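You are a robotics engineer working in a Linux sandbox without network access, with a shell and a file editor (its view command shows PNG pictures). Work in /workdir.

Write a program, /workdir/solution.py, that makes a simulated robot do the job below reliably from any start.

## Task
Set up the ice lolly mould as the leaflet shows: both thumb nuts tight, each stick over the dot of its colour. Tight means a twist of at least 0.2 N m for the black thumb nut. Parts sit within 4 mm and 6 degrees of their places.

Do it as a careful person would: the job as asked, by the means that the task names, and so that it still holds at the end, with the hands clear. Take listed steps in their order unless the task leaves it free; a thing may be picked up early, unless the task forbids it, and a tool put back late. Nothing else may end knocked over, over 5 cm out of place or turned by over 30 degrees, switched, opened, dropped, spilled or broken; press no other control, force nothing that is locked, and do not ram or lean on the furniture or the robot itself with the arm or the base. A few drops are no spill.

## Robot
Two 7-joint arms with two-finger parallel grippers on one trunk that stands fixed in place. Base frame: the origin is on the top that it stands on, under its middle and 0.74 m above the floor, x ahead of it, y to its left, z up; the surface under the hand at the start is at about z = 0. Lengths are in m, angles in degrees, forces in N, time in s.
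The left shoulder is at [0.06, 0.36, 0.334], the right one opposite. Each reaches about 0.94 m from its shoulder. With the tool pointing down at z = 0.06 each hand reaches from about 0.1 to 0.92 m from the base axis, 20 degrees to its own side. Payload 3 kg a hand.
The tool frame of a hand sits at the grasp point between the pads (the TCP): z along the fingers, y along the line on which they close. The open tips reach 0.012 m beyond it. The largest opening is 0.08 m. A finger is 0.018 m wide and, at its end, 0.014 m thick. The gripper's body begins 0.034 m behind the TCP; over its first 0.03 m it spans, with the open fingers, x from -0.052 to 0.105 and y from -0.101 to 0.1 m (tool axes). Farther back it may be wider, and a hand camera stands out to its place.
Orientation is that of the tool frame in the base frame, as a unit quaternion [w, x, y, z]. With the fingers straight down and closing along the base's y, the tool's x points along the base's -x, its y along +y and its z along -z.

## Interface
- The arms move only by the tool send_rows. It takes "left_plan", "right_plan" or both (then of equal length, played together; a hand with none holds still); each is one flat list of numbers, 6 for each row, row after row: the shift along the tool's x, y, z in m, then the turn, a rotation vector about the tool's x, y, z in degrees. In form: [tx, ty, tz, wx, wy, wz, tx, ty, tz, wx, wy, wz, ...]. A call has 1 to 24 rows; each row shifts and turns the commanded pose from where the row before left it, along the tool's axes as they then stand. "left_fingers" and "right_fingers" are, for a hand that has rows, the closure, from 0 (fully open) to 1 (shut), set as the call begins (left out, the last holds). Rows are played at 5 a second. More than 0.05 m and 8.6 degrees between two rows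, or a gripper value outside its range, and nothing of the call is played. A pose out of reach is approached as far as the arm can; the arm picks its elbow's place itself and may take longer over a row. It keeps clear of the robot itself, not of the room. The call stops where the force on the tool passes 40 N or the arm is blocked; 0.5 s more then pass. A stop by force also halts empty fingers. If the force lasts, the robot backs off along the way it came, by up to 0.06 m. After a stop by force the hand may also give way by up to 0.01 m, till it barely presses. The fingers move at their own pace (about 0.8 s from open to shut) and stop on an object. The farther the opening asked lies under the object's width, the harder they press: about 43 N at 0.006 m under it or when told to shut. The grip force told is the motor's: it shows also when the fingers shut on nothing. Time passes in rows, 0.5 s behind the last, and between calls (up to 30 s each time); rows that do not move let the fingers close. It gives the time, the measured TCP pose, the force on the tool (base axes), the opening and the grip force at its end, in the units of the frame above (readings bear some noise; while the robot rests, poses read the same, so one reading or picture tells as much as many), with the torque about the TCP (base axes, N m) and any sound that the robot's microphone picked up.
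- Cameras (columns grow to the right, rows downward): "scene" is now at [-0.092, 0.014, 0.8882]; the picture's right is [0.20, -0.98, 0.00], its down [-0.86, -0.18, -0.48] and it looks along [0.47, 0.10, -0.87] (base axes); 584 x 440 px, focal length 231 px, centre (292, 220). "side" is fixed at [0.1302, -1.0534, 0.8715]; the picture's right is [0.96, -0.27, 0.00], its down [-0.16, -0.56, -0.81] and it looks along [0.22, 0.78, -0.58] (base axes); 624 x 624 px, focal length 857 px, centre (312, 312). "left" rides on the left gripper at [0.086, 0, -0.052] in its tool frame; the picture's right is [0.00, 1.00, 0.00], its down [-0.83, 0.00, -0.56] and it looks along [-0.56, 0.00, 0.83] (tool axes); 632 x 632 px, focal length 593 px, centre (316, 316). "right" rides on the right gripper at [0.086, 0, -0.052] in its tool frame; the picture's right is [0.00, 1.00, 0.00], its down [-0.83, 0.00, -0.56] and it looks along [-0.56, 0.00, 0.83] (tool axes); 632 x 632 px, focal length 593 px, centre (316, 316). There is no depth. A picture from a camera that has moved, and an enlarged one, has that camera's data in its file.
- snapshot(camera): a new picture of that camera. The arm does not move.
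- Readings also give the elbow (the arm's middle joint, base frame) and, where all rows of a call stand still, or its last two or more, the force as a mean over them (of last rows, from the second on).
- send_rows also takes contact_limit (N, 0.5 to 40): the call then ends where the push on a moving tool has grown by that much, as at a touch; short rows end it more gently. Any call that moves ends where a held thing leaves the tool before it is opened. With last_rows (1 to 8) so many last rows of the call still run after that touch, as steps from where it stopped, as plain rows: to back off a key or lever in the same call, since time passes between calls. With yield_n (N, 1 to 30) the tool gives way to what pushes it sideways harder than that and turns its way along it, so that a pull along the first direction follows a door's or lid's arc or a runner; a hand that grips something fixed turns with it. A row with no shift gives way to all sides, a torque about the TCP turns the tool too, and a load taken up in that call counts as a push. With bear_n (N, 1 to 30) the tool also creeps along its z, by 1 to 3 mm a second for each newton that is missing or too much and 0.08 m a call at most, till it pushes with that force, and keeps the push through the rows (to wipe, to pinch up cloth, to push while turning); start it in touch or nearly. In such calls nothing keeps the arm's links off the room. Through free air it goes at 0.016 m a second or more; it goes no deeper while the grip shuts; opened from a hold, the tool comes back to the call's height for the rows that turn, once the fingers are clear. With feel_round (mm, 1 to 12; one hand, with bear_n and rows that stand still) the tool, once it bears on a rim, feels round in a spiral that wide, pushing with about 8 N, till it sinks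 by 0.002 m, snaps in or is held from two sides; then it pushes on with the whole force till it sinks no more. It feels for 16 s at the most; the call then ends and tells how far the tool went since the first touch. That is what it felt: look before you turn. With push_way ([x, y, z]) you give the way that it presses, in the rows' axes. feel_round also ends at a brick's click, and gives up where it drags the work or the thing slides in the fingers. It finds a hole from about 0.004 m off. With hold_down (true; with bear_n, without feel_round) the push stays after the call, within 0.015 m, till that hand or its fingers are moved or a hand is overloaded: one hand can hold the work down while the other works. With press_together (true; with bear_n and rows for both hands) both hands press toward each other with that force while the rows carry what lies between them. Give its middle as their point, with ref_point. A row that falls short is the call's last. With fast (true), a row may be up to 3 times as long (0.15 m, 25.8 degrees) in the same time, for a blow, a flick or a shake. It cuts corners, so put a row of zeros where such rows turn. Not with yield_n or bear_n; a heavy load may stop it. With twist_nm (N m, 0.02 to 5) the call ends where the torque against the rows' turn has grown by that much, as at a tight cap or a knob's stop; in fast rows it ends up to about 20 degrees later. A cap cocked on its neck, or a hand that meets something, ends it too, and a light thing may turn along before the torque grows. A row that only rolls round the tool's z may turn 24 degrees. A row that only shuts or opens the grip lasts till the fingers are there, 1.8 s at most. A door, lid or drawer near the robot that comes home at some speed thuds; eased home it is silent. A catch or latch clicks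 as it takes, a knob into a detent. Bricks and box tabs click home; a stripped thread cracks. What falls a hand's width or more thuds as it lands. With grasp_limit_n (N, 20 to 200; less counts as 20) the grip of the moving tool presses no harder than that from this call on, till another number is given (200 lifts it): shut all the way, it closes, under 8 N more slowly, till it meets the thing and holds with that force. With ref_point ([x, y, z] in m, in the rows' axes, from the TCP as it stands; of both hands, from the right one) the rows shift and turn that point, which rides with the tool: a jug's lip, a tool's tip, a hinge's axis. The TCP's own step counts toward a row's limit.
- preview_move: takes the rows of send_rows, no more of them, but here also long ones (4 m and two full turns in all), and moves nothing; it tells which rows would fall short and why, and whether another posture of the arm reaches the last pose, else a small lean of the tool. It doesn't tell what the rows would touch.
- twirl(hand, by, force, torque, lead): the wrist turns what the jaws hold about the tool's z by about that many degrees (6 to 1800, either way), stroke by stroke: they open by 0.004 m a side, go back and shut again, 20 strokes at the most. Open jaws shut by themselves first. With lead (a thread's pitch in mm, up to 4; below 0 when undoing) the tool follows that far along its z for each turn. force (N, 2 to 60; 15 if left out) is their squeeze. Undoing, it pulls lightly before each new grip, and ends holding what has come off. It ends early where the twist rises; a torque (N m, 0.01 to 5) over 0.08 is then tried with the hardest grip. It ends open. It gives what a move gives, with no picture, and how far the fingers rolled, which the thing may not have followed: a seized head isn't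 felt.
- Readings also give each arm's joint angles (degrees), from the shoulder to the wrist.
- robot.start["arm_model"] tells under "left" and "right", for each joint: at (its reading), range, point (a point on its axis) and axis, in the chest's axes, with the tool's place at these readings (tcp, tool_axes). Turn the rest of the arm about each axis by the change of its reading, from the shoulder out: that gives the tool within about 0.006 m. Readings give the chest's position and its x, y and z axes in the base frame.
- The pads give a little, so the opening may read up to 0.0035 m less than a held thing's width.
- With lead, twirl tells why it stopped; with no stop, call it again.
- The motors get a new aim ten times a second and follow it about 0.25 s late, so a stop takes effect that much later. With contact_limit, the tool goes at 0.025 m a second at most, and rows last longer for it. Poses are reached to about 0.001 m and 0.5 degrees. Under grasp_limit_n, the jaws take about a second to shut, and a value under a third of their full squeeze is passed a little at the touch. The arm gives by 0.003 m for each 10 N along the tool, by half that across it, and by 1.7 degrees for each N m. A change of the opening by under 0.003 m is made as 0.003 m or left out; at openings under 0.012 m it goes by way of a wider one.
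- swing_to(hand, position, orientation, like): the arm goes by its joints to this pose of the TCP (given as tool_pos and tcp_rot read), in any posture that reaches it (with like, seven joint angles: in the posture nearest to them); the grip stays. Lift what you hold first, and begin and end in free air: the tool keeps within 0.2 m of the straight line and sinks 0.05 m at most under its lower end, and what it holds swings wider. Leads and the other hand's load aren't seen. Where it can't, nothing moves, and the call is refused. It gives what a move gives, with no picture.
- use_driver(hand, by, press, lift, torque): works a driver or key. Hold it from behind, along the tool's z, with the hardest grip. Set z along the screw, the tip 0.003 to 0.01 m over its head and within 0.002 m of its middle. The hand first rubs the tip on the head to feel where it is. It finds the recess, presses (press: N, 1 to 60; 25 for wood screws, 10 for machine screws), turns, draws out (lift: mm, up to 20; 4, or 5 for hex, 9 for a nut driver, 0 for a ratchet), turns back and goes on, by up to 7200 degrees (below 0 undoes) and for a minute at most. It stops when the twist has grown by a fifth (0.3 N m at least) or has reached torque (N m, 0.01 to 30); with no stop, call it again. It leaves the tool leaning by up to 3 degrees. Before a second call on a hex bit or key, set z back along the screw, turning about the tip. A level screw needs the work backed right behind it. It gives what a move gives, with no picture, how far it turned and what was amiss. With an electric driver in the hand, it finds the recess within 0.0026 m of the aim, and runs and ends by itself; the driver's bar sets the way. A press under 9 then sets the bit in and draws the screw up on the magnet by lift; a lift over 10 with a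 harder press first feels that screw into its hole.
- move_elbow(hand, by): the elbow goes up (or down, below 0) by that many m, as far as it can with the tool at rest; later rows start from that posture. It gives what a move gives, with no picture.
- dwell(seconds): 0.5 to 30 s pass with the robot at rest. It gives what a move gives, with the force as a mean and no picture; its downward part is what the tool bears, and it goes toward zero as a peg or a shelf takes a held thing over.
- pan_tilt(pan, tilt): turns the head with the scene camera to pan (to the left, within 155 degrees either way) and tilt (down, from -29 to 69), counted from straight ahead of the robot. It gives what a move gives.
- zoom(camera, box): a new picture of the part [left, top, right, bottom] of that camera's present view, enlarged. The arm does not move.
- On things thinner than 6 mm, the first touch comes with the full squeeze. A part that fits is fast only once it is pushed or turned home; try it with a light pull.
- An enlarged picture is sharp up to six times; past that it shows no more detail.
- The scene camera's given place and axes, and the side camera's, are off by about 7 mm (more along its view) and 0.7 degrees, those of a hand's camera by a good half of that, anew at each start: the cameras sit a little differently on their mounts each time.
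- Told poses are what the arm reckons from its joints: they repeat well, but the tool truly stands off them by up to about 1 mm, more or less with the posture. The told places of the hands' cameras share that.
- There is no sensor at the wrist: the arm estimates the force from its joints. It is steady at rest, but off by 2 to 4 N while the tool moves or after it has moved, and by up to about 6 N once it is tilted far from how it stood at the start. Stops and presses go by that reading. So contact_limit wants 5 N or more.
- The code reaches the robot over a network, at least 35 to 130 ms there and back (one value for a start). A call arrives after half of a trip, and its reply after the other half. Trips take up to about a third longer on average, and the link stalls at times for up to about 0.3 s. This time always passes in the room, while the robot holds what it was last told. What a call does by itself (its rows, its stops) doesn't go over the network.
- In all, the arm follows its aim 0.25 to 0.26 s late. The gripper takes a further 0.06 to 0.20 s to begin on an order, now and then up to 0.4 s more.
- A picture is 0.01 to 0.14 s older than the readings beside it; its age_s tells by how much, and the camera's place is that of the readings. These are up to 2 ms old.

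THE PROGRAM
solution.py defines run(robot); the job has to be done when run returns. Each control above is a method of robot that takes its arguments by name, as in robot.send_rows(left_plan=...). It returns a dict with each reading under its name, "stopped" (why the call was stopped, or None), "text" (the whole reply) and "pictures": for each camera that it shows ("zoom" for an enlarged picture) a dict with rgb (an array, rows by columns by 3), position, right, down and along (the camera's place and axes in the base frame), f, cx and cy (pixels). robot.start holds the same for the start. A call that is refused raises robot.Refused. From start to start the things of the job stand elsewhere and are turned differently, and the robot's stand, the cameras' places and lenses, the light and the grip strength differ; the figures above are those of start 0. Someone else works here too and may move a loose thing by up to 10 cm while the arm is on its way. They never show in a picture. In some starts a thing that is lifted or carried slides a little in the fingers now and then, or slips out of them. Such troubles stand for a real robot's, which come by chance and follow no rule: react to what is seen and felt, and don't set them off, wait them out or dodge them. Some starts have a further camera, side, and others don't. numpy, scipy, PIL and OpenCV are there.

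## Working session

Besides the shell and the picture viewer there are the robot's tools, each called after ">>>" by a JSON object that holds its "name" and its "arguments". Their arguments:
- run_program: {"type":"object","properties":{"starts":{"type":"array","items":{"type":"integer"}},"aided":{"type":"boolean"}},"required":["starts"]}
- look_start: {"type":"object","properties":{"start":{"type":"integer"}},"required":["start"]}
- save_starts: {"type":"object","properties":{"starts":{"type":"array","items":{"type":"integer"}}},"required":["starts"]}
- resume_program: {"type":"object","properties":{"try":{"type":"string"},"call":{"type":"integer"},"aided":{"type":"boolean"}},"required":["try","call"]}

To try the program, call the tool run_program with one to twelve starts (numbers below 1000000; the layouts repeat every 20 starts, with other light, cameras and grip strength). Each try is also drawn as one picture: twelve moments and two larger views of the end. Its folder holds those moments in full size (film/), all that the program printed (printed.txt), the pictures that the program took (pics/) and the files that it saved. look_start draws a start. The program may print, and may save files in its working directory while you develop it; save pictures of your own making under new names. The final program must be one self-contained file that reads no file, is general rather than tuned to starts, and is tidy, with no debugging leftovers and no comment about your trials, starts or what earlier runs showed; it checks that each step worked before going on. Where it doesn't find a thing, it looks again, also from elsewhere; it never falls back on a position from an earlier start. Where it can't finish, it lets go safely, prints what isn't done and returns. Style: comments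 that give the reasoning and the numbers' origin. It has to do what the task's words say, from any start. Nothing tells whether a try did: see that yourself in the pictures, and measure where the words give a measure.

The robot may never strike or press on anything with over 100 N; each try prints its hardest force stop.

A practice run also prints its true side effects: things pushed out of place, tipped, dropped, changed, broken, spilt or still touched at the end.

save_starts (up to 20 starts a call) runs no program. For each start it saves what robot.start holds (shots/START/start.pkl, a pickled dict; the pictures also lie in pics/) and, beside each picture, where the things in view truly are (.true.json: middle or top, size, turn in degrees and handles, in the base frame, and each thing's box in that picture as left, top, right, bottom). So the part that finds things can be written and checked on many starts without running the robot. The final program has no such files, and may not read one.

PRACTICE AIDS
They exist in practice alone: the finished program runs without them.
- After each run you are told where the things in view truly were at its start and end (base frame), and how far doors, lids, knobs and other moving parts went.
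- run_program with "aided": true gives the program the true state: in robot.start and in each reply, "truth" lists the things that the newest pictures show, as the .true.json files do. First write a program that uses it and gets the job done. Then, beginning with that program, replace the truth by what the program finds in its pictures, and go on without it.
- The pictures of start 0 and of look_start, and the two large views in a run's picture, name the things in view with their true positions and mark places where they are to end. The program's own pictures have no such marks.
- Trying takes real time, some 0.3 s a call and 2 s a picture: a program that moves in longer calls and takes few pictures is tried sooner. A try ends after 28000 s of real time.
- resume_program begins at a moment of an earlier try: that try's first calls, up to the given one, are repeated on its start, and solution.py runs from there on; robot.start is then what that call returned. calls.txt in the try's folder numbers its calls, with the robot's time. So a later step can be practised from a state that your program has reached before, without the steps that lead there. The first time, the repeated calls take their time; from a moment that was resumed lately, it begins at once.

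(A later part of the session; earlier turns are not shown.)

```bash
cd /workdir && for r in runs/039_start* runs/040_start*; do echo "$r slips=$(grep -c 'slipped out' $r/printed.txt) last: $(tail -1 $r/printed.txt)"; done; echo; cat runs/039_start*/printed.txt runs/040_start*/printed.txt | sort | uniq -c | sort -rn
```

```text
runs/039_start240 slips=4 last: The mould is set up, and both nuts are tight.
runs/039_start241 slips=0 last: The mould is set up, and both nuts are tight.
runs/039_start242 slips=0 last: The mould is set up, and both nuts are tight.
runs/039_start243 slips=1 last: The mould is set up, and both nuts are tight.
runs/039_start244 slips=0 last: The mould is set up, and both nuts are tight.
runs/039_start245 slips=0 last: The mould is set up, and both nuts are tight.
runs/039_start246 slips=2 last: The mould is set up, and both nuts are tight.
runs/039_start247 slips=0 last: The mould is set up, and both nuts are tight.
runs/039_start248 slips=0 last: The mould is set up, and both nuts are tight.
runs/039_start249 slips=0 last: The mould is set up, and both nuts are tight.
runs/039_start250 slips=0 last: The mould is set up, and both nuts are tight.
runs/039_start251 slips=3 last: The mould is set up, and both nuts are tight.
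runs/040_start252 slips=0 last: The mould is set up, and both nuts are tight.
runs/040_start253 slips=3 last: The mould is set up, and both nuts are tight.
runs/040_start254 slips=0 last: The mould is set up, and both nuts are tight.
runs/040_start255 slips=0 last: The mould is set up, and both nuts are tight.
runs/040_start256 slips=0 last: The mould is set up, and both nuts are tight.
runs/040_start257 slips=0 last: The mould is set up, and both nuts are tight.
runs/040_start258 slips=0 last: The mould is set up, and both nuts are tight.
runs/040_start259 slips=0 last: The mould is set up, and both nuts are tight.
runs/040_start260 slips=0 last: The mould is set up, and both nuts are tight.
runs/040_start261 slips=0 last: The mould is set up, and both nuts are tight.
runs/040_start262 slips=1 last: The mould is set up, and both nuts are tight.
runs/040_start263 slips=2 last: The mould is set up, and both nuts are tight.

     24 The mould is set up, and both nuts are tight.
     11 Trouble: the cup slipped out of the fingers.
      4 Trouble: the left arm fell short: the pose is out of its reach.
      3 Trouble: the right arm fell short: the pose is out of its reach.
      2 Trouble: the thumb nut is not where it was.
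      2 Trouble: the pink stick slipped out of the fingers.
      2 Trouble: the green stick slipped out of the fingers.
      2 Trouble: no loose cup was found.
      1 Trouble: the yellow stick slipped out of the fingers.
      1 Trouble: the yellow stick is not where it was.
      1 Trouble: the thumb nut has slid in the fingers.
      1 Trouble: the pink stick does not go in.
      1 Trouble: the left arm fell short: stopped in row 4 (left hand): the force on the tool passed its limit at 40 N (the readings are from after the stop); the commanded pose is now the measured one.
      1 Trouble: the fingers did not close squarely on the pink stick.
```

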